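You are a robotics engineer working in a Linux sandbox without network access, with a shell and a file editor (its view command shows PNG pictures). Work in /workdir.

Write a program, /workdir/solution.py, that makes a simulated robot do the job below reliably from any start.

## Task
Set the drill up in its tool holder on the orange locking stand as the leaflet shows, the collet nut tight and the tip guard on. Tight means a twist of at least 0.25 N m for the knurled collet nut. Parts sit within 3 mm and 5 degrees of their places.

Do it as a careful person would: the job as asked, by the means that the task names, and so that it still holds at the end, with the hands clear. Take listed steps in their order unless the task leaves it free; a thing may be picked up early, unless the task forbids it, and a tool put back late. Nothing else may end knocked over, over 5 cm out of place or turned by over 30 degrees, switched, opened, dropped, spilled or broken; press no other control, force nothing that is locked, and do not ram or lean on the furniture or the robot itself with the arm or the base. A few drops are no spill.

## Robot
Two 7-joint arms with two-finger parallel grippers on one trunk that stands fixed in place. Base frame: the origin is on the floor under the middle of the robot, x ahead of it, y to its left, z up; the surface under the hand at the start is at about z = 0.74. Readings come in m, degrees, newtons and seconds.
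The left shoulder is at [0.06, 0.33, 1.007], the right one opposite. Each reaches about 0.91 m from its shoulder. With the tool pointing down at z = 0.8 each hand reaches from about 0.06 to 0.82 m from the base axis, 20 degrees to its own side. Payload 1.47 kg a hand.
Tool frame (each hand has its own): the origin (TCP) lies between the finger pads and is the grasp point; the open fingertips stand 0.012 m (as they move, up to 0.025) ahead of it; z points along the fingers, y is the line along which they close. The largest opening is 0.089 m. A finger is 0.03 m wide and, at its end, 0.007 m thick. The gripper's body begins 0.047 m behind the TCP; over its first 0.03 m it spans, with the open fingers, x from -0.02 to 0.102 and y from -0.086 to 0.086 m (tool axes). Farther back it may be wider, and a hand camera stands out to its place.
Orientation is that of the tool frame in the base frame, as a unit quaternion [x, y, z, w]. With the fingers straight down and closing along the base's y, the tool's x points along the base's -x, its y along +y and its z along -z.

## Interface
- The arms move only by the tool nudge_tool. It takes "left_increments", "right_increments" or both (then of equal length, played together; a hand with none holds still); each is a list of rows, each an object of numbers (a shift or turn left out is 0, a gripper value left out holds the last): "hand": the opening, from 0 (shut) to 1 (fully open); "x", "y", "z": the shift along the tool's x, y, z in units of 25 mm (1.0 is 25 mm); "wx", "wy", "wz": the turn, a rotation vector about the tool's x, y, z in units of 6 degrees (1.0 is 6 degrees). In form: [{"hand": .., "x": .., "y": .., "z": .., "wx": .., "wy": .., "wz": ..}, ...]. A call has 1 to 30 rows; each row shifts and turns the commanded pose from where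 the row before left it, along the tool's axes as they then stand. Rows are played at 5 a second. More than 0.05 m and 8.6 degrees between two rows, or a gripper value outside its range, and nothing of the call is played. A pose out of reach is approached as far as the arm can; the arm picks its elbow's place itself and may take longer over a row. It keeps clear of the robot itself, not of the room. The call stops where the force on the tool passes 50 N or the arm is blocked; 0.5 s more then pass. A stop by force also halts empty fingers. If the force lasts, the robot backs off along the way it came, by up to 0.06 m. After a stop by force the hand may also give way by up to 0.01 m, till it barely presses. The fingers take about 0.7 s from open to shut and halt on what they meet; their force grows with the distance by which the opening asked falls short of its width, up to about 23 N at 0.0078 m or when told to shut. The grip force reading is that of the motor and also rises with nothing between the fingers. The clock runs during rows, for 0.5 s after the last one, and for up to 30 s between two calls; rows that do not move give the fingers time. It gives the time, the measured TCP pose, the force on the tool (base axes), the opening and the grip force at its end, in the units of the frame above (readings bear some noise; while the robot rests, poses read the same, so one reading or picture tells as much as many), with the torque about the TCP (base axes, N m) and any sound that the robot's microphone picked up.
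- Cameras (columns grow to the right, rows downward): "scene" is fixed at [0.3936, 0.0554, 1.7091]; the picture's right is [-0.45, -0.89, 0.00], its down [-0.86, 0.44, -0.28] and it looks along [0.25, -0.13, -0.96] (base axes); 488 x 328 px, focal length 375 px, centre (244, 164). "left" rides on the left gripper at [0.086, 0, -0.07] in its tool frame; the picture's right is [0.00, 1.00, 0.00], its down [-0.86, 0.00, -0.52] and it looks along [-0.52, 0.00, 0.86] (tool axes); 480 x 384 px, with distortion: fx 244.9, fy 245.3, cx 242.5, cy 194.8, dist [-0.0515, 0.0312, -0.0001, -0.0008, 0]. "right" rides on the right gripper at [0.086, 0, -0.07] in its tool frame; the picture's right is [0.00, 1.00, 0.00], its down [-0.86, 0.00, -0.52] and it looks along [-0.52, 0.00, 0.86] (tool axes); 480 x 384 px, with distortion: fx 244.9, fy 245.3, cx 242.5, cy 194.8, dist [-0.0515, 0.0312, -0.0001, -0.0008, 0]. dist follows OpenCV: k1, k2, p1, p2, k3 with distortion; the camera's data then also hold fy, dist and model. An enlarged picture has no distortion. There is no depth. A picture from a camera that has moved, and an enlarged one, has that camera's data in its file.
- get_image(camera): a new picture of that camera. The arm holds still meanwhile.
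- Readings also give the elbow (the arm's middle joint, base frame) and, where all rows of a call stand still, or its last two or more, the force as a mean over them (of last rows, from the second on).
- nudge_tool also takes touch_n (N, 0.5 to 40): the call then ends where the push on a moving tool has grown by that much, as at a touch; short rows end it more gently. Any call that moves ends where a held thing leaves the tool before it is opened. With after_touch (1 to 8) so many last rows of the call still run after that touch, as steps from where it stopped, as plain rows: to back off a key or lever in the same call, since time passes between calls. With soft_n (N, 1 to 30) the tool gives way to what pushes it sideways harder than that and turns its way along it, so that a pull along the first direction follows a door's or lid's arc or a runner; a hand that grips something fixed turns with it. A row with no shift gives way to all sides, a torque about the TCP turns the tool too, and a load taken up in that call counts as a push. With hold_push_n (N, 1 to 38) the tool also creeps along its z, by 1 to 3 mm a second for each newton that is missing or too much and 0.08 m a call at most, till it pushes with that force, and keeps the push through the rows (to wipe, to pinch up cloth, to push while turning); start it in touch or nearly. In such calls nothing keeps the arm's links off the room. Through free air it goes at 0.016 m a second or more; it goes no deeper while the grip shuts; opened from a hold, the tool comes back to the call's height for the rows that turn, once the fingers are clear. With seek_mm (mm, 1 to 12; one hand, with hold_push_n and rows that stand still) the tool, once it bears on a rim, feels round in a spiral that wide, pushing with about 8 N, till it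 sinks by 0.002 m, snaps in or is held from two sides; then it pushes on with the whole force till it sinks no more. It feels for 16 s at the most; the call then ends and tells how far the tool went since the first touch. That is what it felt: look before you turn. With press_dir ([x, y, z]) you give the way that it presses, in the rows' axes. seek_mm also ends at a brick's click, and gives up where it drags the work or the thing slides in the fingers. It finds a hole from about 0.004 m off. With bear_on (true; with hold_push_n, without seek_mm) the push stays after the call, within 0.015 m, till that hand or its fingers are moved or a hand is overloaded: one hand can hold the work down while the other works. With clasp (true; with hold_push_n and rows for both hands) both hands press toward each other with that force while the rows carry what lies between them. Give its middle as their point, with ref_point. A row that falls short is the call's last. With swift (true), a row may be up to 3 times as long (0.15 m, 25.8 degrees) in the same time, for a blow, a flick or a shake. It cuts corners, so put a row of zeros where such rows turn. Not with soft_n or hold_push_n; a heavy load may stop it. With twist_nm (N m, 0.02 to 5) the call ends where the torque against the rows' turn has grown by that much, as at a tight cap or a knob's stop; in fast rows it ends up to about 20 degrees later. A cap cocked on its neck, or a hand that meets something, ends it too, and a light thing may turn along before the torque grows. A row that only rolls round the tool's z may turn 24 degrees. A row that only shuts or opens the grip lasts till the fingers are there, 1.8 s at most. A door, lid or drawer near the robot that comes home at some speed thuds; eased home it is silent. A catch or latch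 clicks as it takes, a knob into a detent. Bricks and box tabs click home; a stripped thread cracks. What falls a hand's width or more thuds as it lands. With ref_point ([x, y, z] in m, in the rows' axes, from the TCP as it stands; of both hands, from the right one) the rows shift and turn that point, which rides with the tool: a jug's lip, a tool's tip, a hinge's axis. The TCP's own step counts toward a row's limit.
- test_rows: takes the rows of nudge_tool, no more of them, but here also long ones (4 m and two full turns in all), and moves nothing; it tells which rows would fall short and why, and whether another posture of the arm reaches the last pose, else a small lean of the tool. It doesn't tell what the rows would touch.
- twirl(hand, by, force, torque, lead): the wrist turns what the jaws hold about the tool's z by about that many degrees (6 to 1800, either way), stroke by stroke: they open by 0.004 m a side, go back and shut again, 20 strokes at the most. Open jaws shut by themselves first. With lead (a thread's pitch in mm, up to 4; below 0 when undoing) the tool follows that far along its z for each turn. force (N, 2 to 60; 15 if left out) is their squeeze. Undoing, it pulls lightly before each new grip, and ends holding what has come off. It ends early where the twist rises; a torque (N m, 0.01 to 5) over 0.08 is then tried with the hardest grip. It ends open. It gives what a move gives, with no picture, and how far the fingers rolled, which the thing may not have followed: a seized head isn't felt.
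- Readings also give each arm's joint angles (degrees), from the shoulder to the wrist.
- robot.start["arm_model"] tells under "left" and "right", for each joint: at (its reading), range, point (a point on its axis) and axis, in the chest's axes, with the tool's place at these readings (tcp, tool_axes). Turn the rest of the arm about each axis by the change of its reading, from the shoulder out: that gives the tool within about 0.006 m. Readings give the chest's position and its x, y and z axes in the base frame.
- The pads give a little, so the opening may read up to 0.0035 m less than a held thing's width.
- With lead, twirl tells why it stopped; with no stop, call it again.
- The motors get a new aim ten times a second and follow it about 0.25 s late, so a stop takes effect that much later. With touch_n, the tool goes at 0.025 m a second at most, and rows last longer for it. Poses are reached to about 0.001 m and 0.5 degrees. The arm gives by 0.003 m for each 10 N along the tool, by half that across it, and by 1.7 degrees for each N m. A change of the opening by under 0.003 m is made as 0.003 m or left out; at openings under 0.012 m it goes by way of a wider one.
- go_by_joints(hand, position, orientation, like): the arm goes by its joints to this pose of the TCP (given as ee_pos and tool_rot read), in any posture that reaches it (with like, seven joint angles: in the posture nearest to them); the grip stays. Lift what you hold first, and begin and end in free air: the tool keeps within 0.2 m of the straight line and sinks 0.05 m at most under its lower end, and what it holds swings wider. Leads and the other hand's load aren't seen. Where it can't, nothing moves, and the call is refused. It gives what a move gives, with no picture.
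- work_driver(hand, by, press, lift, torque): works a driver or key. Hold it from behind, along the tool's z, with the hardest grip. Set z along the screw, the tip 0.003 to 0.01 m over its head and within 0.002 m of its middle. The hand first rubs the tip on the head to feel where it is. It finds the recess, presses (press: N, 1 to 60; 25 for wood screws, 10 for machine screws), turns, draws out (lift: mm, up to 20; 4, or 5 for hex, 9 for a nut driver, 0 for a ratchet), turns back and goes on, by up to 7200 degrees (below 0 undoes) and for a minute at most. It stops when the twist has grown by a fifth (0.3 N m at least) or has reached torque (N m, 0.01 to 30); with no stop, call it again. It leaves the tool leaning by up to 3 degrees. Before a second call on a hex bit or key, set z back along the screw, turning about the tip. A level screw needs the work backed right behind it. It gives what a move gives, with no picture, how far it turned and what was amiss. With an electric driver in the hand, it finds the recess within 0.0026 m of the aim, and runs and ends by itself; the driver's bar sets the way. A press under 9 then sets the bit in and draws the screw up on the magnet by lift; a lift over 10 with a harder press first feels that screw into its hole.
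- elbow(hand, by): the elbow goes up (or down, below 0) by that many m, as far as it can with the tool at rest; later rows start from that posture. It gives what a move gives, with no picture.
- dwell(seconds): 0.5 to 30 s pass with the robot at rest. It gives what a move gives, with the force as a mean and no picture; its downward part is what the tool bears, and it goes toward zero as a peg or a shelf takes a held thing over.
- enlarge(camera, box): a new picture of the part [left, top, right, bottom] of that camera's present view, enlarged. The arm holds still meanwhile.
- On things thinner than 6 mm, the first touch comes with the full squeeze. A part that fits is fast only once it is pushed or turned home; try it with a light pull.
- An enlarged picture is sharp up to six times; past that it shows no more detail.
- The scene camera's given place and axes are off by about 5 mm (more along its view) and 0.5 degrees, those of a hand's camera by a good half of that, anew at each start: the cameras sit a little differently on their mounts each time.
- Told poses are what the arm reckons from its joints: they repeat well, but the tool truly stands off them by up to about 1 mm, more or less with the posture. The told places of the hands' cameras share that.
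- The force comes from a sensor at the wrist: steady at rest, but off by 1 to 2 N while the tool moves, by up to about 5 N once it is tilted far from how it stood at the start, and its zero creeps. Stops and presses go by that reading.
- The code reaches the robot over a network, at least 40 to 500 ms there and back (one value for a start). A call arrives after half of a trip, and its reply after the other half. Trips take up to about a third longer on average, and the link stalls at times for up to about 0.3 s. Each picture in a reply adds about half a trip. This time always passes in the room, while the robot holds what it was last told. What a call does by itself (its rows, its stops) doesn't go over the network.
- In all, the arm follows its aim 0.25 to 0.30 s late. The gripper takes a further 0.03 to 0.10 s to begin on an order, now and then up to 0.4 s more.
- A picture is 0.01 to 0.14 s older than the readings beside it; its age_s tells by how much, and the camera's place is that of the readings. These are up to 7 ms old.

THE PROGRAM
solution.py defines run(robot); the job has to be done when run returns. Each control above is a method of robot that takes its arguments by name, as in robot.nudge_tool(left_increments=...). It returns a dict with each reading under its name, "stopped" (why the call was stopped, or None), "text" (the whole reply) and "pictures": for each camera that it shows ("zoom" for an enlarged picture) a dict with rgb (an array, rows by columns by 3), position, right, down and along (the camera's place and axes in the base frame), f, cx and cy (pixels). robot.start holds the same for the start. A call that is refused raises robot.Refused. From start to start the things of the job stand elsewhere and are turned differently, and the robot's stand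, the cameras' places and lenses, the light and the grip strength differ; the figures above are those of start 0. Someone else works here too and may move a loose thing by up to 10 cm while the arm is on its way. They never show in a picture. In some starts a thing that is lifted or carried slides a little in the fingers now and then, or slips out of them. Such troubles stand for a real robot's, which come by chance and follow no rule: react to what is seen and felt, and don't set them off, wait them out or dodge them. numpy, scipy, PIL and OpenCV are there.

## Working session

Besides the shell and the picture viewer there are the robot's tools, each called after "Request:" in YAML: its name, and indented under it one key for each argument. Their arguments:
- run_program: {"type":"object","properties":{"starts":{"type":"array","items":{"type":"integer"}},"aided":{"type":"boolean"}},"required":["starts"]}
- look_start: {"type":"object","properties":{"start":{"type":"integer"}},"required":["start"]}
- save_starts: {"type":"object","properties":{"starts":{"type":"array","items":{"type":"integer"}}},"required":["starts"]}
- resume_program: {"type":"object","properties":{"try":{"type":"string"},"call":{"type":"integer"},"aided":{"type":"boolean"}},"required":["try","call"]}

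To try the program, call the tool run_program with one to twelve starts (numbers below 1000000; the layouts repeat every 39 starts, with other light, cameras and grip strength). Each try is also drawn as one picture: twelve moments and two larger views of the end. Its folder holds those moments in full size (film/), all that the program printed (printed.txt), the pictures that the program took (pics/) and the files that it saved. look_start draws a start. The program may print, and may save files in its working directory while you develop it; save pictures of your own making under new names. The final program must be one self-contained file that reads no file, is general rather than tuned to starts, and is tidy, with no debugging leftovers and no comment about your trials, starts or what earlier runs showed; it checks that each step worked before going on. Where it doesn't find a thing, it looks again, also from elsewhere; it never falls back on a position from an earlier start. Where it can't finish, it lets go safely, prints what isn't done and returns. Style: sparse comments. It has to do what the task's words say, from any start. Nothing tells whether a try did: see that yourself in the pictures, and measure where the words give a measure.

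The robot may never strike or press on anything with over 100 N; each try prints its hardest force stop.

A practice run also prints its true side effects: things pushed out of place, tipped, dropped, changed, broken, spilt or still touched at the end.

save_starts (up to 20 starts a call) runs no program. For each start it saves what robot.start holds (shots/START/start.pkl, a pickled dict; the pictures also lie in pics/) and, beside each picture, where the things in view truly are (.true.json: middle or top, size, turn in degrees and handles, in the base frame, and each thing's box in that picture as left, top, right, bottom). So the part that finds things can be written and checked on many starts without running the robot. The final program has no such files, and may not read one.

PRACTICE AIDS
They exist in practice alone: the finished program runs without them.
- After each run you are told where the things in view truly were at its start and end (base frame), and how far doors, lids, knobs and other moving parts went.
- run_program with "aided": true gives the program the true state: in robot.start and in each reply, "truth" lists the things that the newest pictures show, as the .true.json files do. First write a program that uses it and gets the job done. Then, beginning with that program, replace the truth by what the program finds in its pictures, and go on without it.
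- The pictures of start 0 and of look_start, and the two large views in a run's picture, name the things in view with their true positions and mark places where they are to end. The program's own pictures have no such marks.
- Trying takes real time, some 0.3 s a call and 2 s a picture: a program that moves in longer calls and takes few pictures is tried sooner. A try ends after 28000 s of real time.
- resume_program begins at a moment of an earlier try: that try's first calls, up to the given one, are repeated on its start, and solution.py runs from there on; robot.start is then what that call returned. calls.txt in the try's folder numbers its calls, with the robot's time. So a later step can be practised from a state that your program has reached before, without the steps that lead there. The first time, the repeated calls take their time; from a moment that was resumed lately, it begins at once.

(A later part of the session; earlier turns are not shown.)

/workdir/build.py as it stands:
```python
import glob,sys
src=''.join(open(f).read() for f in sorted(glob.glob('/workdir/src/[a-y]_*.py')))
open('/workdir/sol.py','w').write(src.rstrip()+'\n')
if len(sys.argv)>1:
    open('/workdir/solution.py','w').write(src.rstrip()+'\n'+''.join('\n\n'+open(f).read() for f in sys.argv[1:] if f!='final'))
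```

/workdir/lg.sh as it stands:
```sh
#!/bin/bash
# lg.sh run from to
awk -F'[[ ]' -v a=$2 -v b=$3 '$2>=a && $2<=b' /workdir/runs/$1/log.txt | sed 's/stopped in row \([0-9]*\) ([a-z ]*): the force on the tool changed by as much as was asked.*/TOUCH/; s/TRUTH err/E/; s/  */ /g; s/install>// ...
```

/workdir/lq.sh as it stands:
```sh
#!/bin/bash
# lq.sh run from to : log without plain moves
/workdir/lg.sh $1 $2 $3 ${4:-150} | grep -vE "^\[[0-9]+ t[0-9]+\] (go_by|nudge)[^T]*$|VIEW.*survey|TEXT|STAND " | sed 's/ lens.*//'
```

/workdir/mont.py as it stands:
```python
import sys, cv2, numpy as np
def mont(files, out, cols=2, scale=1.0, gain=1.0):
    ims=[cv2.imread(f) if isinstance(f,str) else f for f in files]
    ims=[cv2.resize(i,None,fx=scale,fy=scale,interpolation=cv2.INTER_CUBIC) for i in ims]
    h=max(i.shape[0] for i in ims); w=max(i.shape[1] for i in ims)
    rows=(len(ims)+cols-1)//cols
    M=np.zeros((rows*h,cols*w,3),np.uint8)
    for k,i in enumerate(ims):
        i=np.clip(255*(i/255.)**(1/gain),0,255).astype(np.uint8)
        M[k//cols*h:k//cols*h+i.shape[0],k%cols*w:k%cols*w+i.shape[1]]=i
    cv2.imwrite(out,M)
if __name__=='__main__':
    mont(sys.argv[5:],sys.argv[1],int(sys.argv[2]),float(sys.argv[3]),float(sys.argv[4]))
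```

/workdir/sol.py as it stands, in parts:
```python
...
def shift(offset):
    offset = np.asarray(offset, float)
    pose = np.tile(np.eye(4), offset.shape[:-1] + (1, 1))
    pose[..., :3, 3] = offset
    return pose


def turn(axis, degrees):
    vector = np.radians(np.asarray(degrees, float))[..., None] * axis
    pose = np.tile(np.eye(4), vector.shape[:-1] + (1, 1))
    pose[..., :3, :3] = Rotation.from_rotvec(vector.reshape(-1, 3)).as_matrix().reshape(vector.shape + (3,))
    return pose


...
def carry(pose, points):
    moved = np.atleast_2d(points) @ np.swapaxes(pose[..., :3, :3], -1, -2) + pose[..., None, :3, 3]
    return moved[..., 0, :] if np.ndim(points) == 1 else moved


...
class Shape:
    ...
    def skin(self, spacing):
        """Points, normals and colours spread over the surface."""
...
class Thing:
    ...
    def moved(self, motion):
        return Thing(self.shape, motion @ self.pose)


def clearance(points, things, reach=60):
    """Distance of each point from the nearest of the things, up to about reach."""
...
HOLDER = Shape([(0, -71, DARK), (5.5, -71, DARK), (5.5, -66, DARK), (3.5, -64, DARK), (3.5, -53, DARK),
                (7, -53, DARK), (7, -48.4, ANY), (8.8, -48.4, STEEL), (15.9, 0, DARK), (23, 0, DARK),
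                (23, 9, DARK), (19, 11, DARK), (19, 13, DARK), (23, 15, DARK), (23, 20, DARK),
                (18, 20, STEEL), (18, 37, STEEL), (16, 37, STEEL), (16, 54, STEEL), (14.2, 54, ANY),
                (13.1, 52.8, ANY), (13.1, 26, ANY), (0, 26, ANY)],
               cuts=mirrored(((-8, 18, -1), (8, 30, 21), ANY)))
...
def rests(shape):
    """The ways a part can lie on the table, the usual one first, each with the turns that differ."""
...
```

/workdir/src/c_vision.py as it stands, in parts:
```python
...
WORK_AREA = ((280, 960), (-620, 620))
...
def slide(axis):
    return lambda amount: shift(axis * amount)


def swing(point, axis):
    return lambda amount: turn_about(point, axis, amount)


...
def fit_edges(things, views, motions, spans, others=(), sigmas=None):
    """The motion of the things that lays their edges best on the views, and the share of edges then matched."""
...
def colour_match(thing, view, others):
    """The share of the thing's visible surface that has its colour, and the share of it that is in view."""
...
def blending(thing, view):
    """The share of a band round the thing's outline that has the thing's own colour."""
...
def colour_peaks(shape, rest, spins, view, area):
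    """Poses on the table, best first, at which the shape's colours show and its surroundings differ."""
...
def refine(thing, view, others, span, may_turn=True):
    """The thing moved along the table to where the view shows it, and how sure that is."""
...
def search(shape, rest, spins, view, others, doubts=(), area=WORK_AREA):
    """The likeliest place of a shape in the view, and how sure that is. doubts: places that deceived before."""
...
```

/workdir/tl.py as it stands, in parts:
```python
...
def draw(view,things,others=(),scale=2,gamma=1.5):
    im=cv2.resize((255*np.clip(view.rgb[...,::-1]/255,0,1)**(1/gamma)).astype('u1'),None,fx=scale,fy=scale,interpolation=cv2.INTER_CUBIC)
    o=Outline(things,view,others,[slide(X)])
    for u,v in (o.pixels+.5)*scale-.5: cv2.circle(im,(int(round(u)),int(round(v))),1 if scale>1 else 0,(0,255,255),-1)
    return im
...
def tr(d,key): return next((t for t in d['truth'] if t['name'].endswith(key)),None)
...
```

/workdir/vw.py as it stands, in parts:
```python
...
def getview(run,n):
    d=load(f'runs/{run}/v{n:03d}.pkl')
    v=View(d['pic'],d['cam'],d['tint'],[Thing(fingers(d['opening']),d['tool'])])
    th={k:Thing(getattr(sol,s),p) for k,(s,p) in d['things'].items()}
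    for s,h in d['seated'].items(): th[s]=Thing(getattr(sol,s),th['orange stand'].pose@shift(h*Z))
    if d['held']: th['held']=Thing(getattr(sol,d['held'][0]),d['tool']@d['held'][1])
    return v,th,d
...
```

```bash
cd /workdir && cat vw.py vw2.py t_hand.py tl.py
```

```text
from tl import *
import sol
def getview(run,n):
    d=load(f'runs/{run}/v{n:03d}.pkl')
    v=View(d['pic'],d['cam'],d['tint'],[Thing(fingers(d['opening']),d['tool'])])
    th={k:Thing(getattr(sol,s),p) for k,(s,p) in d['things'].items()}
    for s,h in d['seated'].items(): th[s]=Thing(getattr(sol,s),th['orange stand'].pose@shift(h*Z))
    if d['held']: th['held']=Thing(getattr(sol,d['held'][0]),d['tool']@d['held'][1])
    return v,th,d
def plain(v,scale=1,gamma=1.5): return cv2.resize((255*np.clip(v.rgb[...,::-1]/255,0,1)**(1/gamma)).astype('u1'),None,fx=scale,fy=scale,interpolation=cv2.INTER_CUBIC)
if __name__=='__main__':
    run=sys.argv[1];ims=[];mode=sys.argv[2]
    for n in map(int,sys.argv[3:]):
        v,th,d=getview(run,n);sc=min(1.3,650/v.size[0])
        im=draw(v,list(th.values()),scale=sc) if th and mode=='o' else plain(v,sc)
        cv2.putText(im,f"{n} {d['stack'].split('>')[-1]}",(4,16),0,.55,(255,255,255),1);ims.append(im[:520])
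    mont(ims,'v/vw.png',3)
from vw import *
ims=[];mode=sys.argv[1];run=sys.argv[2]
for a in sys.argv[3:]:
    s,n=a.split(':');v,th,d=getview(f'{run}_start{s}',int(n));sc=min(1.3,650/v.size[0])
    im=draw(v,list(th.values()),scale=sc) if th and mode=='o' else plain(v,sc)
    cv2.putText(im,f"{a} {d['stack'].split('>')[-1]}",(4,16),0,.55,(255,255,255),1);ims.append(im[:520])
mont(ims,'v/vw.png',3)
from vw import *
import sol
class A:
    def __init__(s,d): s.pose=d['tool'];s.part=next(p for p in PARTS if p.shape is getattr(sol,d['held'][0]));s.held=d['held'][1]
    load=property(lambda s:Thing(s.part.shape,s.pose@s.held))
class J:
    def __init__(s,th): s.o=[t for k,t in th.items() if k!='held']
    def others(s): return s.o
S=[];f0=sol.surest
def sp(f):
    r=f0(f);S.append(r[1]);return r
sol.surest=sp
rng=np.random.default_rng(0)
KEY={"HOLDER": "holder", "RING": "ring", "COLLET": "collet", "DRILL": "bit", "NUT": "nut", "GUARD": "guard"}
for run in sys.argv[1:]:
    last=None
    for f in sorted(glob.glob(f'runs/{run}/v*.pkl')):
        d=load(f)
        if not d['held'] or d['held'][0]==last: continue
        last=d['held'][0];n=int(f[-7:-4]);v,th,d=getview(run,n);T=tr(d,KEY[last]);out=[]
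        for pert in (0,1):
            a=A(d);S.clear()
            if pert:
                g=carry(a.held,pinched(a.part,a.held).mean()*Z);pv=rng.uniform(-30,30);up=inverse(a.pose)[:3,2]
                a.held=shift(up*rng.uniform(0,8))@turn_about(g,Y,pv)@a.held
            try: Job.measure_load(J(th),a,v);e=a.load.middle-np.array(T['centre'])*1e3;out.append(f"{e.round(1)} tilt {angle(a.load.pose[:3,2],Z):.0f}/{T['tilt']} wide {S and round(S[0],2)}")
            except Trouble as e: out.append('FAIL')
        print(run[4:],n,last,out[0],'| pv %.0f'%pv,out[1],flush=True)
from sol import *
import sys,json,glob,pickle,time
from mont import mont
np.set_printoptions(precision=2,suppress=True,linewidth=170)
def load(f): return pickle.load(open(f,'rb'))
CP=np.array([86.2,0,-69.8])
def tip(w): return -30+np.sqrt(55**2-(w/2-9)**2)
def tool(s,h):
    T=shift(np.array(s[h+'_ee_pos'])*1e3);T[:3,:3]=Rotation.from_quat(s[h+'_tool_rot']).as_matrix();return T
def pads_(w,a=14.65,L=37.5,r=3):
    t=tip(w);ph=np.radians(np.arange(0,91,30))
    q=np.c_[a-r+r*np.cos(ph),L/2-r+r*np.sin(ph)]
    o=np.vstack([q,q[::-1]*[-1,1],-q,q[::-1]*[1,-1],q[:1]])
    return Shape(marks=[[(x,s*w/2,t-L/2+z) for x,z in o] for s in(-1,1)])
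def fingers_(w):
    t=tip(w)
    return Shape(boxes=mirrored(((-15.5,w/2,t-39),(15.5,w/2+7,t),DARK),((-8.5,w/2,t-46),(8.5,w/2+13.5,t-9),DARK),((-15,w/2,t-60),(15,w/2+17,t-40),DARK)))
def mkview(p,h,tint,cp=CP,blockers=()):
    T=tool(p['state'],h);C=shift(carry(T,cp));C[:3,:3]=Rotation.from_matrix(np.c_[p['right'],p['down'],p['along']]).as_matrix()
    return View(p,C,tint,blockers)
def draw(view,things,others=(),scale=2,gamma=1.5):
    im=cv2.resize((255*np.clip(view.rgb[...,::-1]/255,0,1)**(1/gamma)).astype('u1'),None,fx=scale,fy=scale,interpolation=cv2.INTER_CUBIC)
    o=Outline(things,view,others,[slide(X)])
    for u,v in (o.pixels+.5)*scale-.5: cv2.circle(im,(int(round(u)),int(round(v))),1 if scale>1 else 0,(0,255,255),-1)
    return im
SH={'holder':HOLDER,'ring':RING,'collet':COLLET,'bit':DRILL,'guard':GUARD,'nut':NUT}
def truth(n):
    t=json.load(open(glob.glob(f'shots/{n}/pics/*scene*.true.json')[0]));out={}
    for x in t['things']:
        k=x['name'].split()[-1];c=np.array(x['centre'])*1e3
        if k=='holder': out[k]=Thing(HOLDER,shift([c[0],c[1],761.5])@turn(Z,x['yaw'])@turn(Y,90)@turn(Z,90)@shift([0,0,8.5]))
        elif k in SH: out[k]=Thing(SH[k],shift([c[0],c[1],744 if k=='bit' else 740]))
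    d=out['bit'].pose[:3,3]*[1,1,0]+[0,0,740]
    out['rack']=Thing(RACK,shift(d));out['stand']=Thing(STAND,shift(d+[-60,175,0]));out['blue']=Thing(OTHER_STAND,shift(d+[-60,345,0]))
    return out
def calview(n,h):
    p=mosaic([load(f'runs/010_start{n}/sv_{h}_{i}{j}.pkl') for j in range(3) for i in range(2)])
    T=tool(p['state'],h);t=table_tint(p['rgb'])
    M,q=fit_edges([Thing(pads_(88.8),T)],[mkview(p,h,t)],[slide(T[:3,i]) for i in range(3)],[9,9,9])
    return mkview(p,h,t,CP-(inverse(T)@M@T)[:3,3],[Thing(fingers_(88.8),T)])
NS=(0,1,2,3,4,5,6,7,9,10,11,12)
def tr(d,key): return next((t for t in d['truth'] if t['name'].endswith(key)),None)
def plot(xs,curves,title,lo=-25,hi=25,size=(310,230)):
    im=np.full(size[::-1]+(3,),255,'u1');f=lambda x,y:np.c_[(np.array(x)-xs[0])/(xs[-1]-xs[0])*size[0],(hi-np.array(y))/(hi-lo)*size[1]].astype(np.int32)
    cv2.polylines(im,[f([xs[0],xs[-1]],[0,0]),f([0,0],[lo,hi])],False,(190,190,190))
    for c,col in zip(curves,((255,0,0),(0,0,255),(0,0,0))): cv2.polylines(im,[f(xs,c)],False,col)
    cv2.putText(im,title,(4,16),0,.5,(0,0,0));cv2.rectangle(im,(0,0),size,(0,0,0));return im
```

```bash
cd /workdir && for s in 13 15 16; do echo "=== $s"; cat runs/014_start$s/printed.txt | head -30; ./lq.sh 014_start$s 0 2000 160 | head -70; done
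```

```text
=== 13
practice drop of the tool holder; trying again
the tool holder cannot be grasped where it is; trying again
the tool holder cannot be grasped where it is; trying again
the tool holder cannot be grasped where it is; trying again
the tool holder cannot be grasped where it is; trying again
the tool holder cannot be grasped where it is; trying again
the tool holder cannot be grasped where it is; trying again
Not done: fit the tool holder, fit the marking ring, fit the collet, fit the drill, fit the collet nut, tighten the nut, fit the tip guard real 890 s
[18 t15] FIND leaflet LEAFLET [954.4 -25.2 832.6] ax [45 -1 89] 23.3s
[18 t15] FIND drill rack RACK [ 639.3 -250.7 754.5] ax [ 0 0 100] 31.2s
[18 t15] FIND tool holder HOLDER [583.9 208.3 762.2] ax [-82 58 0] E [0.9 0.3 0.2] tilt 90 est 90.0 89.7s
[18 t15] FIND collet nut NUT [ 725.6 -163. 753. ] ax [ 0 0 100] E [-1.4 -1. 0. ] tilt 0 est 0.0 5.5s
[18 t15] FIND marking ring RING [706.1 41.8 746. ] ax [ 0 0 100] E [-0.9 -2.2 0. ] tilt 0 est 0.0 2.1s
[18 t15] FIND tip guard GUARD [668.4 -42.1 764. ] ax [ 0 0 100] E [-0.6 -2.1 0. ] tilt 0 est 0.0 2.4s
[18 t15] FIND collet None 38.4s
[34 t54] FIND collet COLLET [521.9 254.8 760. ] ax [ 0 0 100] E [-0.1 0.8 0. ] tilt 0 est 0.0 4.1s
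[34 t54] PLAN tool holder left cost 10.2/3.6/2.2 lean 70 tip [ 7.5 -0. 17.3] tilt 22 open 58 26.3s
[39 t75] VIEW 7 take>look_closely left
[39 t75] EXAMINE 7 HOLDER [581. 210. 762.2] ax [-81 58 0] E [-2. 2. 0.2] tilt 90 est 90.0 d [-2.9 1.6 0. ] 0deg q0.46 29s
[39 t75] PLAN tool holder left cost 9.5/3.6/1.5 lean 70 tip [ 7.5 -0. 17.3] tilt 22 open 58 0.3s
[44 t91] STATION cost 4.5 [577.1 -37.7 843.5] fall 0.0 [ 14. 34. 8. 111. 101. 52. -144.]
[46 t96] DROP tool holder from [552.2 40.5 932.3]
[48 t99] TROUBLE insert>approach>travel practice drop of the tool holder
[51 t102] VIEW 8 recover>check>height_of>look_at_stand left
[51 t102] HEIGHT_OF None
[68 t114] FIND tool holder HOLDER [562.8 39.9 759.6] ax [97 9 22] E [-0.2 0.9 -0.4] tilt 76 est 77.0 35.1s
[68 t114] PLAN none tool holder 24.3s
[68 t114] PLAN tool holder left cost 8.1/2.8/3.6 lean 120 tip [ 3.4 -0. 12.1] tilt 47 open 58 20.0s
[77 t154] VIEW 11 rearrange>take>look_closely left
[77 t154] EXAMINE 11 HOLDER [562.8 39.3 759.6] ax [97 9 22] E [-0.2 0.3 -0.4] tilt 76 est 77.0 d [ 0. -0.6 0. ] 80deg q0.34 25s
[77 t154] PLAN none tool holder 36.7s
[77 t154] TROUBLE rearrange the tool holder cannot be grasped where it is
[77 t154] PLAN none tool holder 22.5s
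[77 t154] PLAN none tool holder 11.7s
[77 t154] TROUBLE rearrange the tool holder cannot be grasped where it is
[77 t154] PLAN none tool holder 20.7s
[77 t154] PLAN none tool holder 36.3s
[77 t154] TROUBLE rearrange the tool holder cannot be grasped where it is
[77 t154] PLAN none tool holder 36.2s
[77 t154] PLAN none tool holder 20.0s
[77 t154] TROUBLE rearrange the tool holder cannot be grasped where it is
[77 t154] PLAN none tool holder 31.9s
[77 t154] PLAN none tool holder 46.4s
[77 t154] TROUBLE rearrange the tool holder cannot be grasped where it is
[77 t154] PLAN none tool holder 34.7s
[77 t154] PLAN none tool holder 18.9s
[77 t154] TROUBLE rearrange the tool holder cannot be grasped where it is
=== 15
practice drop of the tool holder; trying again
the tool holder is not to be seen; trying again
the tool holder is not to be seen; trying again
the tool holder is not to be seen; trying again
the tool holder is not to be seen; trying again
the tool holder is not to be seen; trying again
the tool holder is not to be seen; trying again
Not done: fit the tool holder, fit the marking ring, fit the collet, fit the drill, fit the collet nut, tighten the nut, fit the tip guard real 2071 s
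[18 t16] FIND leaflet LEAFLET [924.7 36.6 832.6] ax [45 9 89] 20.4s
[18 t16] FIND drill rack RACK [ 637.9 -250.7 754.5] ax [ 0 0 100] 32.2s
[18 t16] FIND tool holder HOLDER [650.4 -28.7 762.2] ax [ 12 -99 0] E [-0.6 2.3 0.2] tilt 90 est 90.0 30.7s
[18 t16] FIND collet nut NUT [ 637.5 -208.8 761.4] ax [ 2 100 0] E [ 232.5 -209.8 8.4] tilt 0 est 90.0 42.6s
[18 t16] FIND marking ring RING [471.8 201.2 746. ] ax [ 0 0 100] E [0.8 2.2 0. ] tilt 0 est 0.0 4.1s
[18 t16] FIND tip guard GUARD [ 548.2 -228.5 764. ] ax [ 0 0 100] E [-0.8 -1.5 0. ] tilt 0 est 0.0 1.4s
[18 t16] FIND collet COLLET [385.6 135.6 760. ] ax [ 0 0 100] E [1.6 2.6 0. ] tilt 0 est 0.0 37.0s
[18 t16] PLAN tool holder right cost 13.8/4.0/5.9 lean 60 tip [ 6.9 -0. 16. ] tilt 31 open 52 18.7s
[24 t55] VIEW 5 take>look_closely right
[24 t55] EXAMINE 5 HOLDER [650.9 -32.7 762.2] ax [ 13 -99 0] E [-0.1 -1.7 0.2] tilt 90 est 90.0 d [ 0.5 -3.9 0. ] 1deg q0.52 4s
[24 t55] PLAN tool holder right cost 10.2/4.0/2.3 lean 60 tip [ 6.9 -0. 16. ] tilt 32 open 58 0.1s
[30 t67] STATION cost 3.9 [577.1 -61.8 845.8] fall 0.0 [ 8. 26. 5. 117. 87. 51. -136.]
[31 t69] DROP tool holder from [609.4 -14.1 904.5]
[33 t72] TROUBLE insert>approach>travel practice drop of the tool holder
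[36 t75] VIEW 6 recover>check>height_of>look_at_stand right
[36 t75] HEIGHT_OF None
[53 t88] FIND tool holder None 88.5s
[69 t119] RECHECK failed collet nut
[69 t119] FIND tool holder None 56.2s
[69 t119] FIND collet nut NUT [405.7 2.7 753. ] ax [ 0 0 100] E [0.7 1.7 0. ] tilt 0 est 0.0 2.4s
[85 t146] FIND tool holder None 48.4s
[101 t173] FIND tool holder None 34.1s
[101 t173] FIND tool holder None 192.6s
[101 t173] TROUBLE take the tool holder is not to be seen
[106 t211] VIEW 15 recover>check>height_of>look_at_stand right
[106 t211] HEIGHT_OF None
[122 t222] FIND tool holder None 39.9s
[138 t247] FIND tool holder None 13.1s
[154 t270] FIND tool holder None 29.4s
[170 t298] FIND tool holder None 12.7s
[170 t298] FIND tool holder None 91.2s
[170 t298] TROUBLE take the tool holder is not to be seen
[175 t337] VIEW 24 recover>check>height_of>look_at_stand right
[175 t337] HEIGHT_OF None
[191 t347] FIND tool holder None 15.5s
[207 t372] FIND tool holder None 14.7s
[223 t397] FIND tool holder None 15.2s
[239 t421] FIND tool holder None 11.8s
[239 t421] FIND tool holder None 39.3s
[239 t421] TROUBLE take the tool holder is not to be seen
[244 t460] VIEW 33 recover>check>height_of>look_at_stand right
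[244 t460] HEIGHT_OF None
[260 t470] FIND tool holder None 13.6s
[276 t495] FIND tool holder None 17.3s
[292 t519] FIND tool holder None 11.6s
[308 t542] FIND tool holder None 7.7s
[308 t542] FIND tool holder None 42.2s
[308 t542] TROUBLE take the tool holder is not to be seen
[313 t582] VIEW 42 recover>check>height_of>look_at_stand right
[313 t582] HEIGHT_OF None
[329 t590] FIND tool holder None 14.1s
[345 t615] FIND tool holder None 14.8s
[361 t640] FIND tool holder None 10.8s
[377 t663] FIND tool holder None 14.4s
[377 t663] FIND tool holder None 57.7s
[377 t663] TROUBLE take the tool holder is not to be seen
[382 t702] VIEW 51 recover>check>height_of>look_at_stand right
[382 t702] HEIGHT_OF None
[398 t712] FIND tool holder None 24.9s
[414 t744] FIND tool holder None 17.0s
[430 t772] FIND tool holder None 17.0s
[446 t801] FIND tool holder None 12.0s
[446 t801] FIND tool holder None 47.6s
[446 t801] TROUBLE take the tool holder is not to be seen
=== 16
practice drop of the tool holder; trying again
the tool holder left the fingers; trying again
the tool holder is not in its place; trying again
practice drop of the marking ring; trying again
the marking ring left the fingers; trying again
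the left hand was stopped: stopped in row 4 (left hand): the force on the tool changed by as much as was asked; the commanded pose now lies on the row's line, as far along as the tool got; trying again
the left hand was stopped: stopped in row 5 (left hand): the force on the tool changed by as much as was asked; the commanded pose now lies on the row's line, as far along as the tool got; trying again
the left hand was stopped: stopped in row 4 (left hand): the force on the tool changed by as much as was asked; the commanded pose now lies on the row's line, as far along as the tool got; trying again
the left hand was stopped: stopped in row 4 (left hand): the force on the tool changed by as much as was asked; the commanded pose now lies on the row's line, as far along as the tool got; trying again
the left hand was stopped: stopped in row 4 (left hand): the force on the tool changed by as much as was asked; the commanded pose now lies on the row's line, as far along as the tool got; trying again
the left hand was stopped: stopped in row 5 (left hand): the force on the tool changed by as much as was asked; the commanded pose now lies on the row's line, as far along as the tool got; trying again
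Not done: fit the marking ring, fit the collet, fit the drill, fit the collet nut, tighten the nut, fit the tip guard real 1367 s
[18 t14] FIND leaflet LEAFLET [964.7 -56.3 832.6] ax [45 -7 89] 9.6s
[18 t14] FIND drill rack RACK [ 687.9 -199.6 754.5] ax [ 0 0 100] 27.9s
[18 t14] FIND tool holder HOLDER [539.8 8.4 762.2] ax [40 92 0] E [ 1.8 -1.6 0.2] tilt 90 est 90.0 32.9s
[18 t14] FIND collet nut NUT [518.2 123.5 753. ] ax [ 0 0 100] E [ 1.2 -1.5 0. ] tilt 0 est 0.0 3.6s
[18 t14] FIND marking ring RING [711.4 123.4 746. ] ax [ 0 0 100] E [ 1.4 -1.6 0. ] tilt 0 est 0.0 2.2s
[18 t14] FIND tip guard GUARD [ 524.5 -109.1 764. ] ax [ 0 0 100] E [ 2.5 -2.1 0. ] tilt 0 est 0.0 1.8s
[18 t14] FIND collet COLLET [480.8 227.3 760. ] ax [ 0 0 100] E [ 1.8 -1.7 0. ] tilt 0 est 0.0 7.3s
[18 t14] PLAN tool holder right cost 9.9/3.9/1.8 lean 80 tip [ 7.9 -0. 18.6] tilt 22 open 58 40.9s
[23 t52] VIEW 5 take>look_closely right
[23 t52] EXAMINE 5 HOLDER [537.9 10.2 762.2] ax [41 91 0] E [-0.1 0.2 0.2] tilt 90 est 90.0 d [-1.9 1.7 0. ] 0deg q0.46 31s
[23 t52] PLAN tool holder right cost 9.3/3.9/1.2 lean 80 tip [ 7.9 -0. 18.6] tilt 22 open 58 0.3s
[29 t67] DROP tool holder from [537.8 10.1 822.2]
[31 t70] TROUBLE take practice drop of the tool holder
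[34 t73] VIEW 6 recover>check>height_of>look_at_stand right
[34 t73] HEIGHT_OF None
[51 t84] FIND tool holder HOLDER [539.8 -12.1 759.6] ax [-3 97 22] E [ 1.8 -2.1 -0.4] tilt 76 est 77.0 41.6s
[51 t84] PLAN tool holder right cost 8.9/3.6/1.8 lean 70 tip [ 7.5 -0. 17.3] tilt 30 open 58 24.4s
[56 t114] VIEW 9 take>look_closely right
[56 t114] EXAMINE 9 HOLDER [538.6 -11.4 759.6] ax [-2 97 22] E [ 0.6 -1.4 -0.4] tilt 76 est 77.0 d [-1.2 0.7 0. ] 47deg q0.49 4s
[56 t114] PLAN tool holder left cost 10.2/3.6/2.9 lean 45 tip [ 9.9 -0. 13.1] tilt 33 open 58 51.4s
[63 t137] VIEW 10 take>look_closely left
[63 t137] EXAMINE 10 HOLDER [539.1 -3.1 760.5] ax [-5 96 26] E [1.1 6.9 0.5] tilt 76 est 74.8 d [0.5 8.3 0.9] 4deg q0.46 29s
[63 t137] PLAN tool holder left cost 8.7/3.6/1.3 lean 45 tip [ 9.9 -0. 13.1] tilt 30 open 58 0.3s
[69 t153] TROUBLE take>lift the tool holder left the fingers
[72 t156] VIEW 11 recover>check>height_of>look_at_stand left
[72 t156] HEIGHT_OF None
[90 t167] FIND tool holder HOLDER [527.8 6.5 759.6] ax [-16 96 22] E [ 1.8 -1.5 0.6] tilt 77 est 77.0 50.5s
[90 t167] PLAN tool holder left cost 8.7/3.6/2.0 lean 45 tip [ 9.9 -0. 13.1] tilt 33 open 58 43.1s
[95 t201] VIEW 14 take>look_closely left
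[95 t201] EXAMINE 14 HOLDER [524.9 10.2 759.6] ax [-15 96 22] E [-1.1 2.2 0.6] tilt 77 est 77.0 d [-3. 3.7 0. ] 1deg q0.46 4s
[95 t201] PLAN tool holder left cost 8.0/3.6/1.3 lean 45 tip [ 9.9 -0. 13.1] tilt 33 open 58 0.2s
[100 t212] STATION cost 3.2 [629.4 5.3 847.6] fall 0.0 [ 7. 35. 18. 101. 56. 34. -105.]
[104 t219] VIEW 15 insert>line_up>aim left
[104 t219] LOAD HOLDER [629.8 1.1 900.1] ax [ 1 -6 100] E [-0.2 2.1 -0.9] tilt 1 est 3.8 d [-3.8 -0. 1.6] 78.1deg
[104 t219] STATION cost 13.8 [630.3 6. 860. ] fall 0.0 [ 6. 36. 16. 96. 56. 45. -111.]
[107 t224] VIEW 16 insert>line_up>aim left
[107 t224] LOAD HOLDER [630.7 -1. 912.9] ax [ 0 0 100] E [-0.3 2. -2.1] tilt 4 est 0.3 d [-0.3 0. 0.1] 2.0deg
[110 t230] VIEW 17 insert>line_up>aim left
[110 t230] LOAD HOLDER [630.7 -1.3 893.8] ax [ 0 0 100] E [-0.3 1.7 -2.2] tilt 4 est 0.1 d [-0.1 0. -0.1] 6.0deg
[110 t230] STATION cost 7.4 [624.3 -4.8 851.3] fall 0.0 [ 50. 38. -9. 95. -59. 49. 114.]
[116 t243] VIEW 18 insert>line_up>aim left
[116 t243] LOAD HOLDER [630.5 -0.8 904.4] ax [ 1 0 100] E [-2.5 -2.8 -1.6] tilt 4 est 0.5 d [-0. -0. -0.1] 1.0deg
[119 t249] VIEW 19 insert>line_up>aim left
[119 t249] LOAD HOLDER [632.6 -3.5 884.7] ax [ -1 0 100] E [-2.4 -2.5 -1.3] tilt 5 est 0.4 d [-0.1 -0. -0.1] 0.0deg
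[119 t249] STATION cost 5.5 [626. -6.8 851.2] fall 0.0 [ 50. 39. -10. 93. -58. 50. 114.]
[124 t262] nudge l [624.6 -7.1 860.3] F [-3.4, 2.1, -3.2] w45.6 {'touch_n': 8} TOUCH
[126 t264] nudge l [625. -6.7 861. ] F [-5.7, 3.4, -2.7] w45.6 {'touch_n': 8} TOUCH
[128 t267] nudge l [625.9 -5.3 860.8] F [-1.6, 1.8, -3.9] w45.6 {'touch_n': 8} TOUCH
[130 t270] nudge l [626.4 -6.9 861.1] F [-3.1, 4.0, -3.8] w45.6 {'touch_n': 8} TOUCH
[132 t273] nudge l [624.8 -6. 860.7] F [-3.6, 4.5, -3.5] w45.6 {'touch_n': 8} TOUCH
[132 t273] LOWER True
[137 t281] VIEW 20 check>height_of>look_at_stand left
[137 t281] HEIGHT_OF 86.29819013410453
[137 t281] TROUBLE install the tool holder is not in its place
[137 t281] PLAN tool holder left cost 8.4/3.6/2.4 lean 45 tip [ 9.9 -0. 13.1] tilt 45 open 58 99.1s
[142 t314] VIEW 21 take>look_closely left
[142 t314] EXAMINE 21 HOLDER [631.6 -2. 817.8] ax [ 0 0 100] E [-0.4 -1. -1.2] tilt 0 est 0.0 d [ 1.3 -1. 0. ] 73deg q0.55 1s
[142 t314] PLAN tool holder left cost 9.7/3.6/2.1 lean 45 tip [ 9.9 -0. 13.1] tilt 45 open 58 0.3s
[145 t319] VIEW 22 take>look_closely left
[145 t319] EXAMINE 22 HOLDER [631.9 -2. 817.8] ax [ 0 0 100] E [-0.1 -1. -1.2] tilt 0 est 0.0 d [ 0.2 -0. 0. ] 1deg q0.56 2s
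[145 t319] PLAN tool holder left cost 9.4/3.6/1.8 lean 45 tip [ 9.9 -0. 13.1] tilt 45 open 58 0.5s
[150 t330] STATION cost 4.4 [624.9 3.5 847.5] fall 0.0 [ 7. 33. 23. 121. -5. -14. -14.]
[155 t336] VIEW 23 insert>line_up>aim left
[155 t336] LOAD HOLDER [629.1 0.2 905.9] ax [ 3 -2 100] E [-0.9 -0.8 1.9] tilt 0 est 2.1 d [ 0.8 -0. -1.9] 48.0deg
[155 t336] STATION cost 13.8 [624.9 3.8 854.3] fall 0.0 [ 1. 33. 28. 121. -8. -16. -15.]
[158 t340] VIEW 24 insert>line_up>aim left
[158 t340] LOAD HOLDER [629.6 0.2 913.2] ax [ 1 -1 100] E [-1.4 0.2 2.2] tilt 2 est 0.8 d [-0.2 0. -0.3] 1.1deg
[164 t349] VIEW 25 insert>line_up>aim left
[164 t349] LOAD HOLDER [630.3 -1.1 893.9] ax [ 1 0 100] E [-1.7 -0.1 1.9] tilt 2 est 0.7 d [-0. 0. -0.1] 89.0deg
[164 t349] STATION cost 5.3 [629.4 5.9 845.1] fall 0.0 [-14. 43. 42. 102. 36. 29. -99.]
```

```bash
cd /workdir && for r in runs/012_* runs/013_* runs/014_*; do grep -H "left the fingers" $r/log.txt | sed 's/runs\///; s/log.txt//' | cut -c1-140; done; echo; for r in runs/012_* ; do echo $r; grep -v "^$" $r/printed.txt | cut -c1-150 | head -8; done
```

```text
012_start12/:[60 t119] TROUBLE install>insert>travel the marking ring left the fingers
012_start2/:[77 t130] TROUBLE install>take>lift the tool holder left the fingers
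012_start4/:[155 t262] TROUBLE install>take>lift the collet nut left the fingers
012_start4/:[211 t318] TROUBLE install>take>lift the collet nut left the fingers
012_start4/:[244 t353] TROUBLE install>take>lift the collet nut left the fingers
012_start7/:[78 t149] TROUBLE recover>lift the tool holder left the fingers
014_start1/:[66 t139] TROUBLE install>insert>approach>travel the tool holder left the fingers
014_start16/:[69 t153] TROUBLE install>take>lift the tool holder left the fingers
014_start16/:[235 t448] TROUBLE install>take>lift the marking ring left the fingers
014_start18/:[376 t634] TROUBLE install>take>lift the drill left the fingers
014_start18/:[483 t772] TROUBLE install>insert>approach>travel the drill left the fingers
014_start2/:[63 t133] TROUBLE install>take>lift the tool holder left the fingers
014_start2/:[347 t542] TROUBLE install>take>lift the drill left the fingers
014_start8/:[282 t404] TROUBLE install>take>lift the drill left the fingers

runs/012_start0
the right arm has no free way; trying again
the tool holder could not be made out; trying again
the tool holder could not be made out; trying again
the tool holder could not be made out; trying again
the tool holder could not be made out; trying again
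Not done: fit the tool holder, fit the marking ring, fit the collet, fit the drill, fit the collet nut, tighten the nut, fit the tip guard real 2093 s
runs/012_start1
the left arm has no free way; trying again
the tool holder is not to be seen; trying again
the tool holder is not to be seen; trying again
the tool holder is not to be seen; trying again
the tool holder is not to be seen; trying again
Not done: fit the tool holder, fit the marking ring, fit the collet, fit the drill, fit the collet nut, tighten the nut, fit the tip guard real 1554 s
runs/012_start10
the tool holder is not seen in the fingers; trying again
the tool holder is not to be seen; trying again
the tool holder is not to be seen; trying again
the tool holder is not to be seen; trying again
the tool holder is not to be seen; trying again
Not done: fit the tool holder, fit the marking ring, fit the collet, fit the drill, fit the collet nut, tighten the nut, fit the tip guard real 2046 s
runs/012_start11
the left arm has no free way; trying again
The drill is set up. real 1117 s
runs/012_start12
the marking ring left the fingers; trying again
The drill is set up. real 1057 s
runs/012_start2
the tool holder left the fingers; trying again
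the tool holder is not to be seen; trying again
the tool holder is not to be seen; trying again
the tool holder is not to be seen; trying again
the tool holder is not to be seen; trying again
Not done: fit the tool holder, fit the marking ring, fit the collet, fit the drill, fit the collet nut, tighten the nut, fit the tip guard real 1759 s
runs/012_start3
The drill is set up. real 1173 s
runs/012_start4
the collet nut left the fingers; trying again
the collet nut left the fingers; trying again
the collet nut left the fingers; trying again
The drill is set up. real 1226 s
runs/012_start5
The drill is set up. real 1024 s
runs/012_start6
The drill is set up. real 1001 s
runs/012_start7
the tool holder cannot be put down the way it is held; trying again
the left hand was stopped: stopped in row 2 (left hand): the force on the tool changed by as much as was asked; the commanded pose now lies on the row
the tool holder left the fingers; trying again
The drill is set up. real 1285 s
runs/012_start9
The drill is set up. real 1138 sgrep: runs/013_start1/log.txt: No such file or directory
```

```bash
cd /workdir && python3 vw2.py p 014 15:7 15:8 15:9 15:10 15:11 15:12 && ls runs/014_start15 | head -20; ls runs/014_start15/film
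```

```text
calls.txt
film
film.png
log.txt
pics
printed.txt
solution.py
v001.pkl
v002.pkl
v003.pkl
v004.pkl
v005.pkl
v006.pkl
v007.pkl
v008.pkl
v009.pkl
v010.pkl
v011.pkl
v012.pkl
v013.pkl
00_0s.png
01_49s.png
02_72s.png
03_90s.png
04_139s.png
05_206s.png
06_263s.png
07_390s.png
08_489s.png
09_576s.png
10_738s.png
11_836s.png
```

View /workdir/v/vw.png

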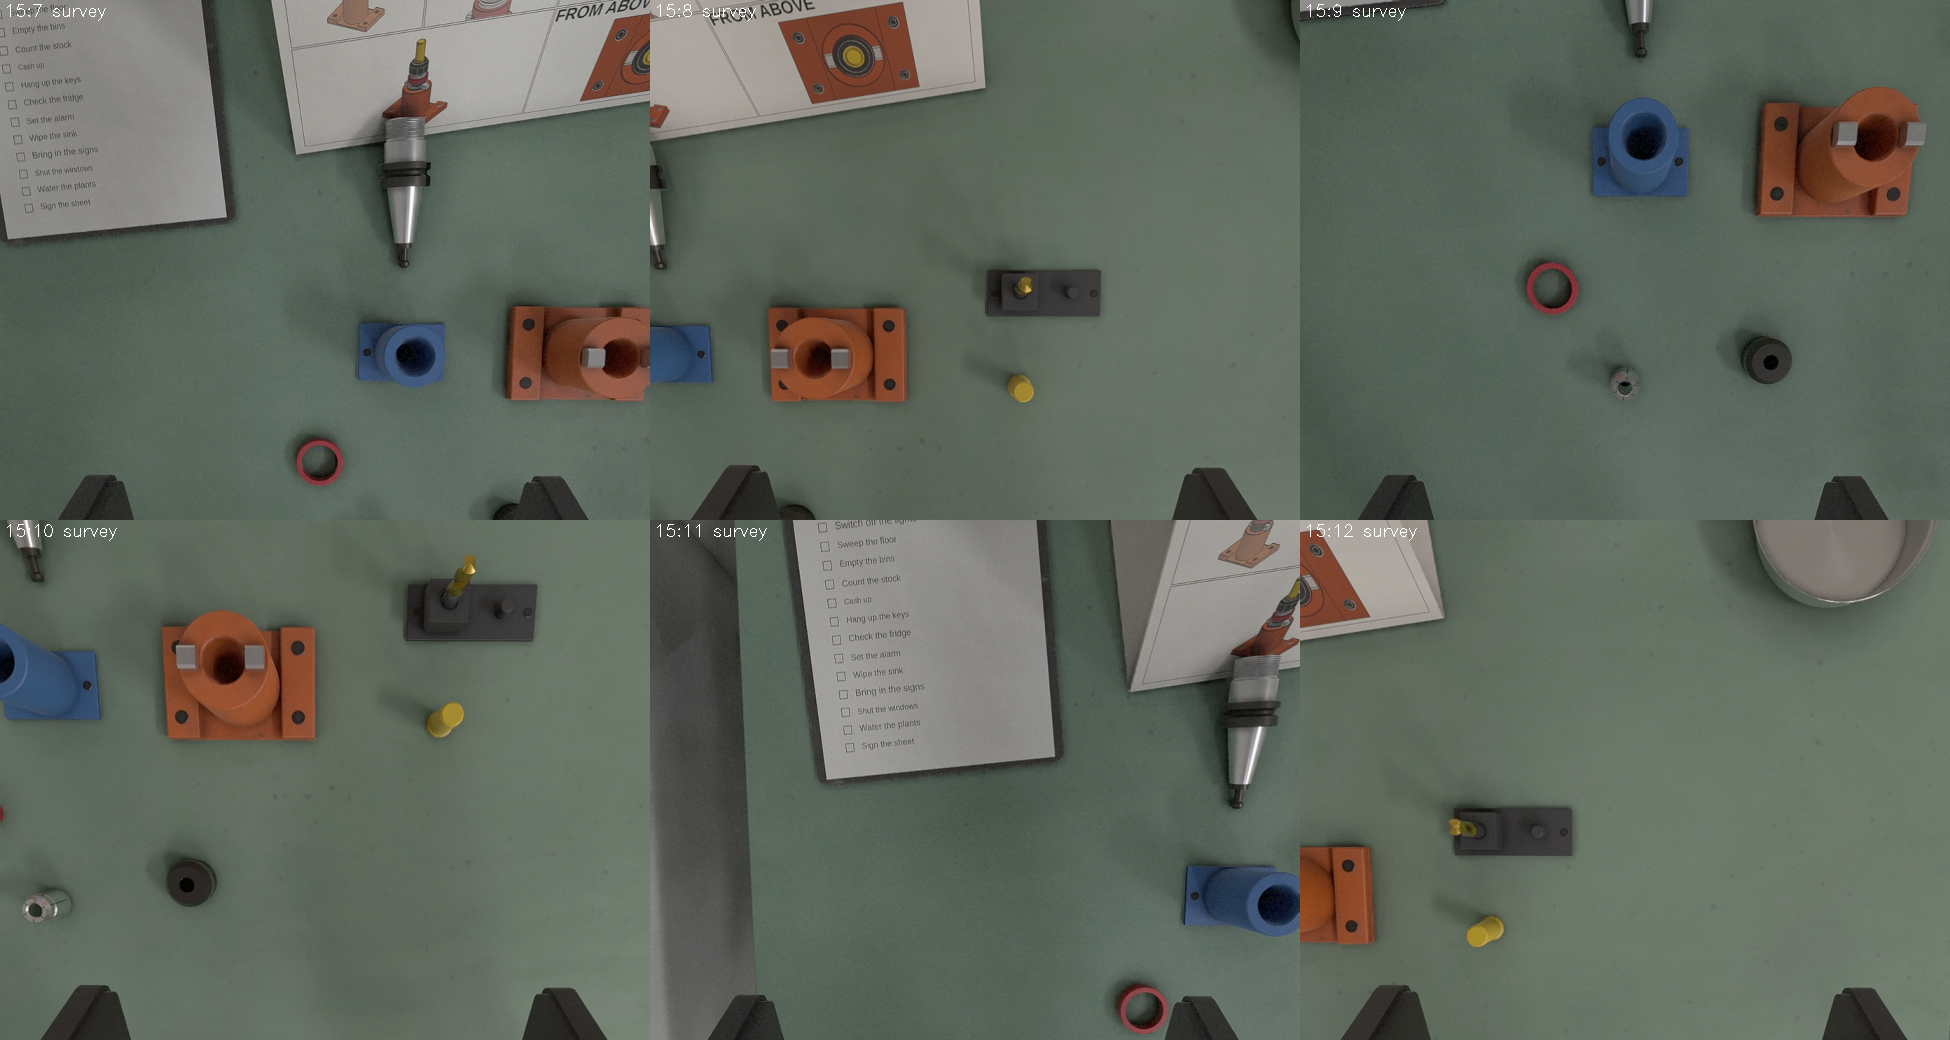

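```bash
cd /workdir && export OMP_NUM_THREADS=1 OPENBLAS_NUM_THREADS=1 && python3 build.py && cat > x1.py <<'E'
from vw import *
for n in (7,11):
    v,th,d=getview('014_start15',n);T=tr(d,'holder');print(T)
    others=list(th.values())
    c=np.array(T['centre'])*1e3
    for rest,spins in rests(HOLDER):
        pk=colour_peaks(HOLDER,rest,spins,v,WORK_AREA)
        print([ (carry(p,HOLDER.middle)[:2].round().tolist(),(p[:2,2]*10).round().tolist()) for p in pk[:6]],len(pk))
        g=Thing(HOLDER,shift([c[0],c[1],0])@turn(Z,T['yaw'])@rest)
        m,e=fit_edges([g],[v],[slide(X),slide(Y),swing(g.middle,Z)],[7,7,7],others)
        g=g.moved(m);print(g.middle,e,colour_match(g,v,others),blending(g,v),clearance(carry(g.pose,HOLDER.skin(13)[0]),others).min())
        r=search(HOLDER,rest,spins,v,others);print(r[0] and r[0].middle,r[1])
E
python3 x1.py
```

```text
{'name': 'tool holder', 'centre': [0.722, 0.123, 0.76], 'size': [0.043, 0.046, 0.125], 'yaw': -94.0, 'tilt': 76, 'foot_top_z': [0.716, 0.804]}
[([720.0, 123.0], [10.0, 0.0]), ([714.0, 123.0], [10.0, 0.0]), ([726.0, 123.0], [10.0, 0.0]), ([755.0, 123.0], [-10.0, 0.0]), ([708.0, 123.0], [10.0, 0.0]), ([720.0, 129.0], [10.0, 0.0])] 1500
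[724.95 126.51 762.16] 0.1269702189031465 (np.float64(0.15272562588563865), np.float64(1.0)) 0.08950529024878467 20.99860396325029
[382.93   0.26 762.16] 0.043133480088139525
[([720.0, 123.0], [10.0, 0.0]), ([726.0, 123.0], [10.0, 0.0]), ([714.0, 123.0], [10.0, 0.0]), ([726.0, 117.0], [10.0, 0.0]), ([720.0, 117.0], [10.0, 0.0]), ([731.0, 123.0], [10.0, 0.0])] 1500
[725.47 130.06 759.63] 0.14179054704341587 (np.float64(0.11946314611954452), np.float64(1.0000000000000002)) 0.08474082702387886 8.353342020005908
[696.35 119.34 759.63] 0.028033411932072594
{'name': 'tool holder', 'centre': [0.722, 0.123, 0.76], 'size': [0.043, 0.046, 0.125], 'yaw': -94.0, 'tilt': 76, 'foot_top_z': [0.716, 0.804]}
[([720.0, 117.0], [10.0, -2.0]), ([720.0, 123.0], [10.0, -2.0]), ([890.0, 579.0], [10.0, 2.0]), ([714.0, 123.0], [10.0, -2.0]), ([901.0, 585.0], [10.0, 2.0]), ([714.0, 117.0], [10.0, -2.0])] 1500
[723.35 124.02 762.16] 0.08750117693340682 (np.float64(0.22605710803883391), np.float64(0.8224652353892236)) 0.11390933746609841 20.69407358566652
[885.88 579.42 762.16] 0.11471531775727548
[([720.0, 117.0], [10.0, -2.0]), ([720.0, 123.0], [10.0, 0.0]), ([720.0, 117.0], [10.0, 0.0]), ([726.0, 117.0], [10.0, -2.0]), ([714.0, 123.0], [10.0, 0.0]), ([720.0, 123.0], [10.0, -2.0])] 1500
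[723.65 127.05 759.63] 0.10942693229366979 (np.float64(0.1682981519907087), np.float64(0.8243181478831143)) 0.11781818181818182 14.004928888297565
[895.7  580.78 759.63] 0.10056377999035902
```

```bash
cd /workdir && export OMP_NUM_THREADS=1 OPENBLAS_NUM_THREADS=1 && cat > x1.py <<'E'
from vw import *
v,th,d=getview('014_start15',7)
others=list(th.values())
rest,spins=rests(HOLDER)[1]
p=colour_peaks(HOLDER,rest,spins,v,WORK_AREA)[0]
sk=carry(p,HOLDER.skin(13)[0])
for k,t in th.items(): print(k,clearance(sk,[t]).min(),t.middle)
g,q=refine(Thing(HOLDER,p),v,others,8);print(g.middle,q,colour_match(g,v,others),blending(g,v))
cv2.imwrite('v/a.png',draw(v,[g,th['leaflet']],scale=1.3))
E
python3 x1.py
```

```text
leaflet -11.89257182521736 [924.75  36.6  832.59]
orange stand 60.0 [580.07 -51.44 783.  ]
blue stand 49.690839842716386 [581.17 116.96 779.  ]
drill rack 60.0 [ 637.88 -250.67  754.5 ]
drill 60.0 [ 638.07 -226.17  786.5 ]
collet nut 60.0 [ 637.55 -208.8   761.39]
marking ring 60.0 [471.8  201.18 746.  ]
tip guard 60.0 [ 548.17 -228.48  764.  ]
collet 60.0 [385.56 135.58 760.  ]
[722.4  123.74 759.63] 0.3487400718354994 (np.float64(0.9109837607984955), np.float64(1.0)) 0.0774281805745554
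```

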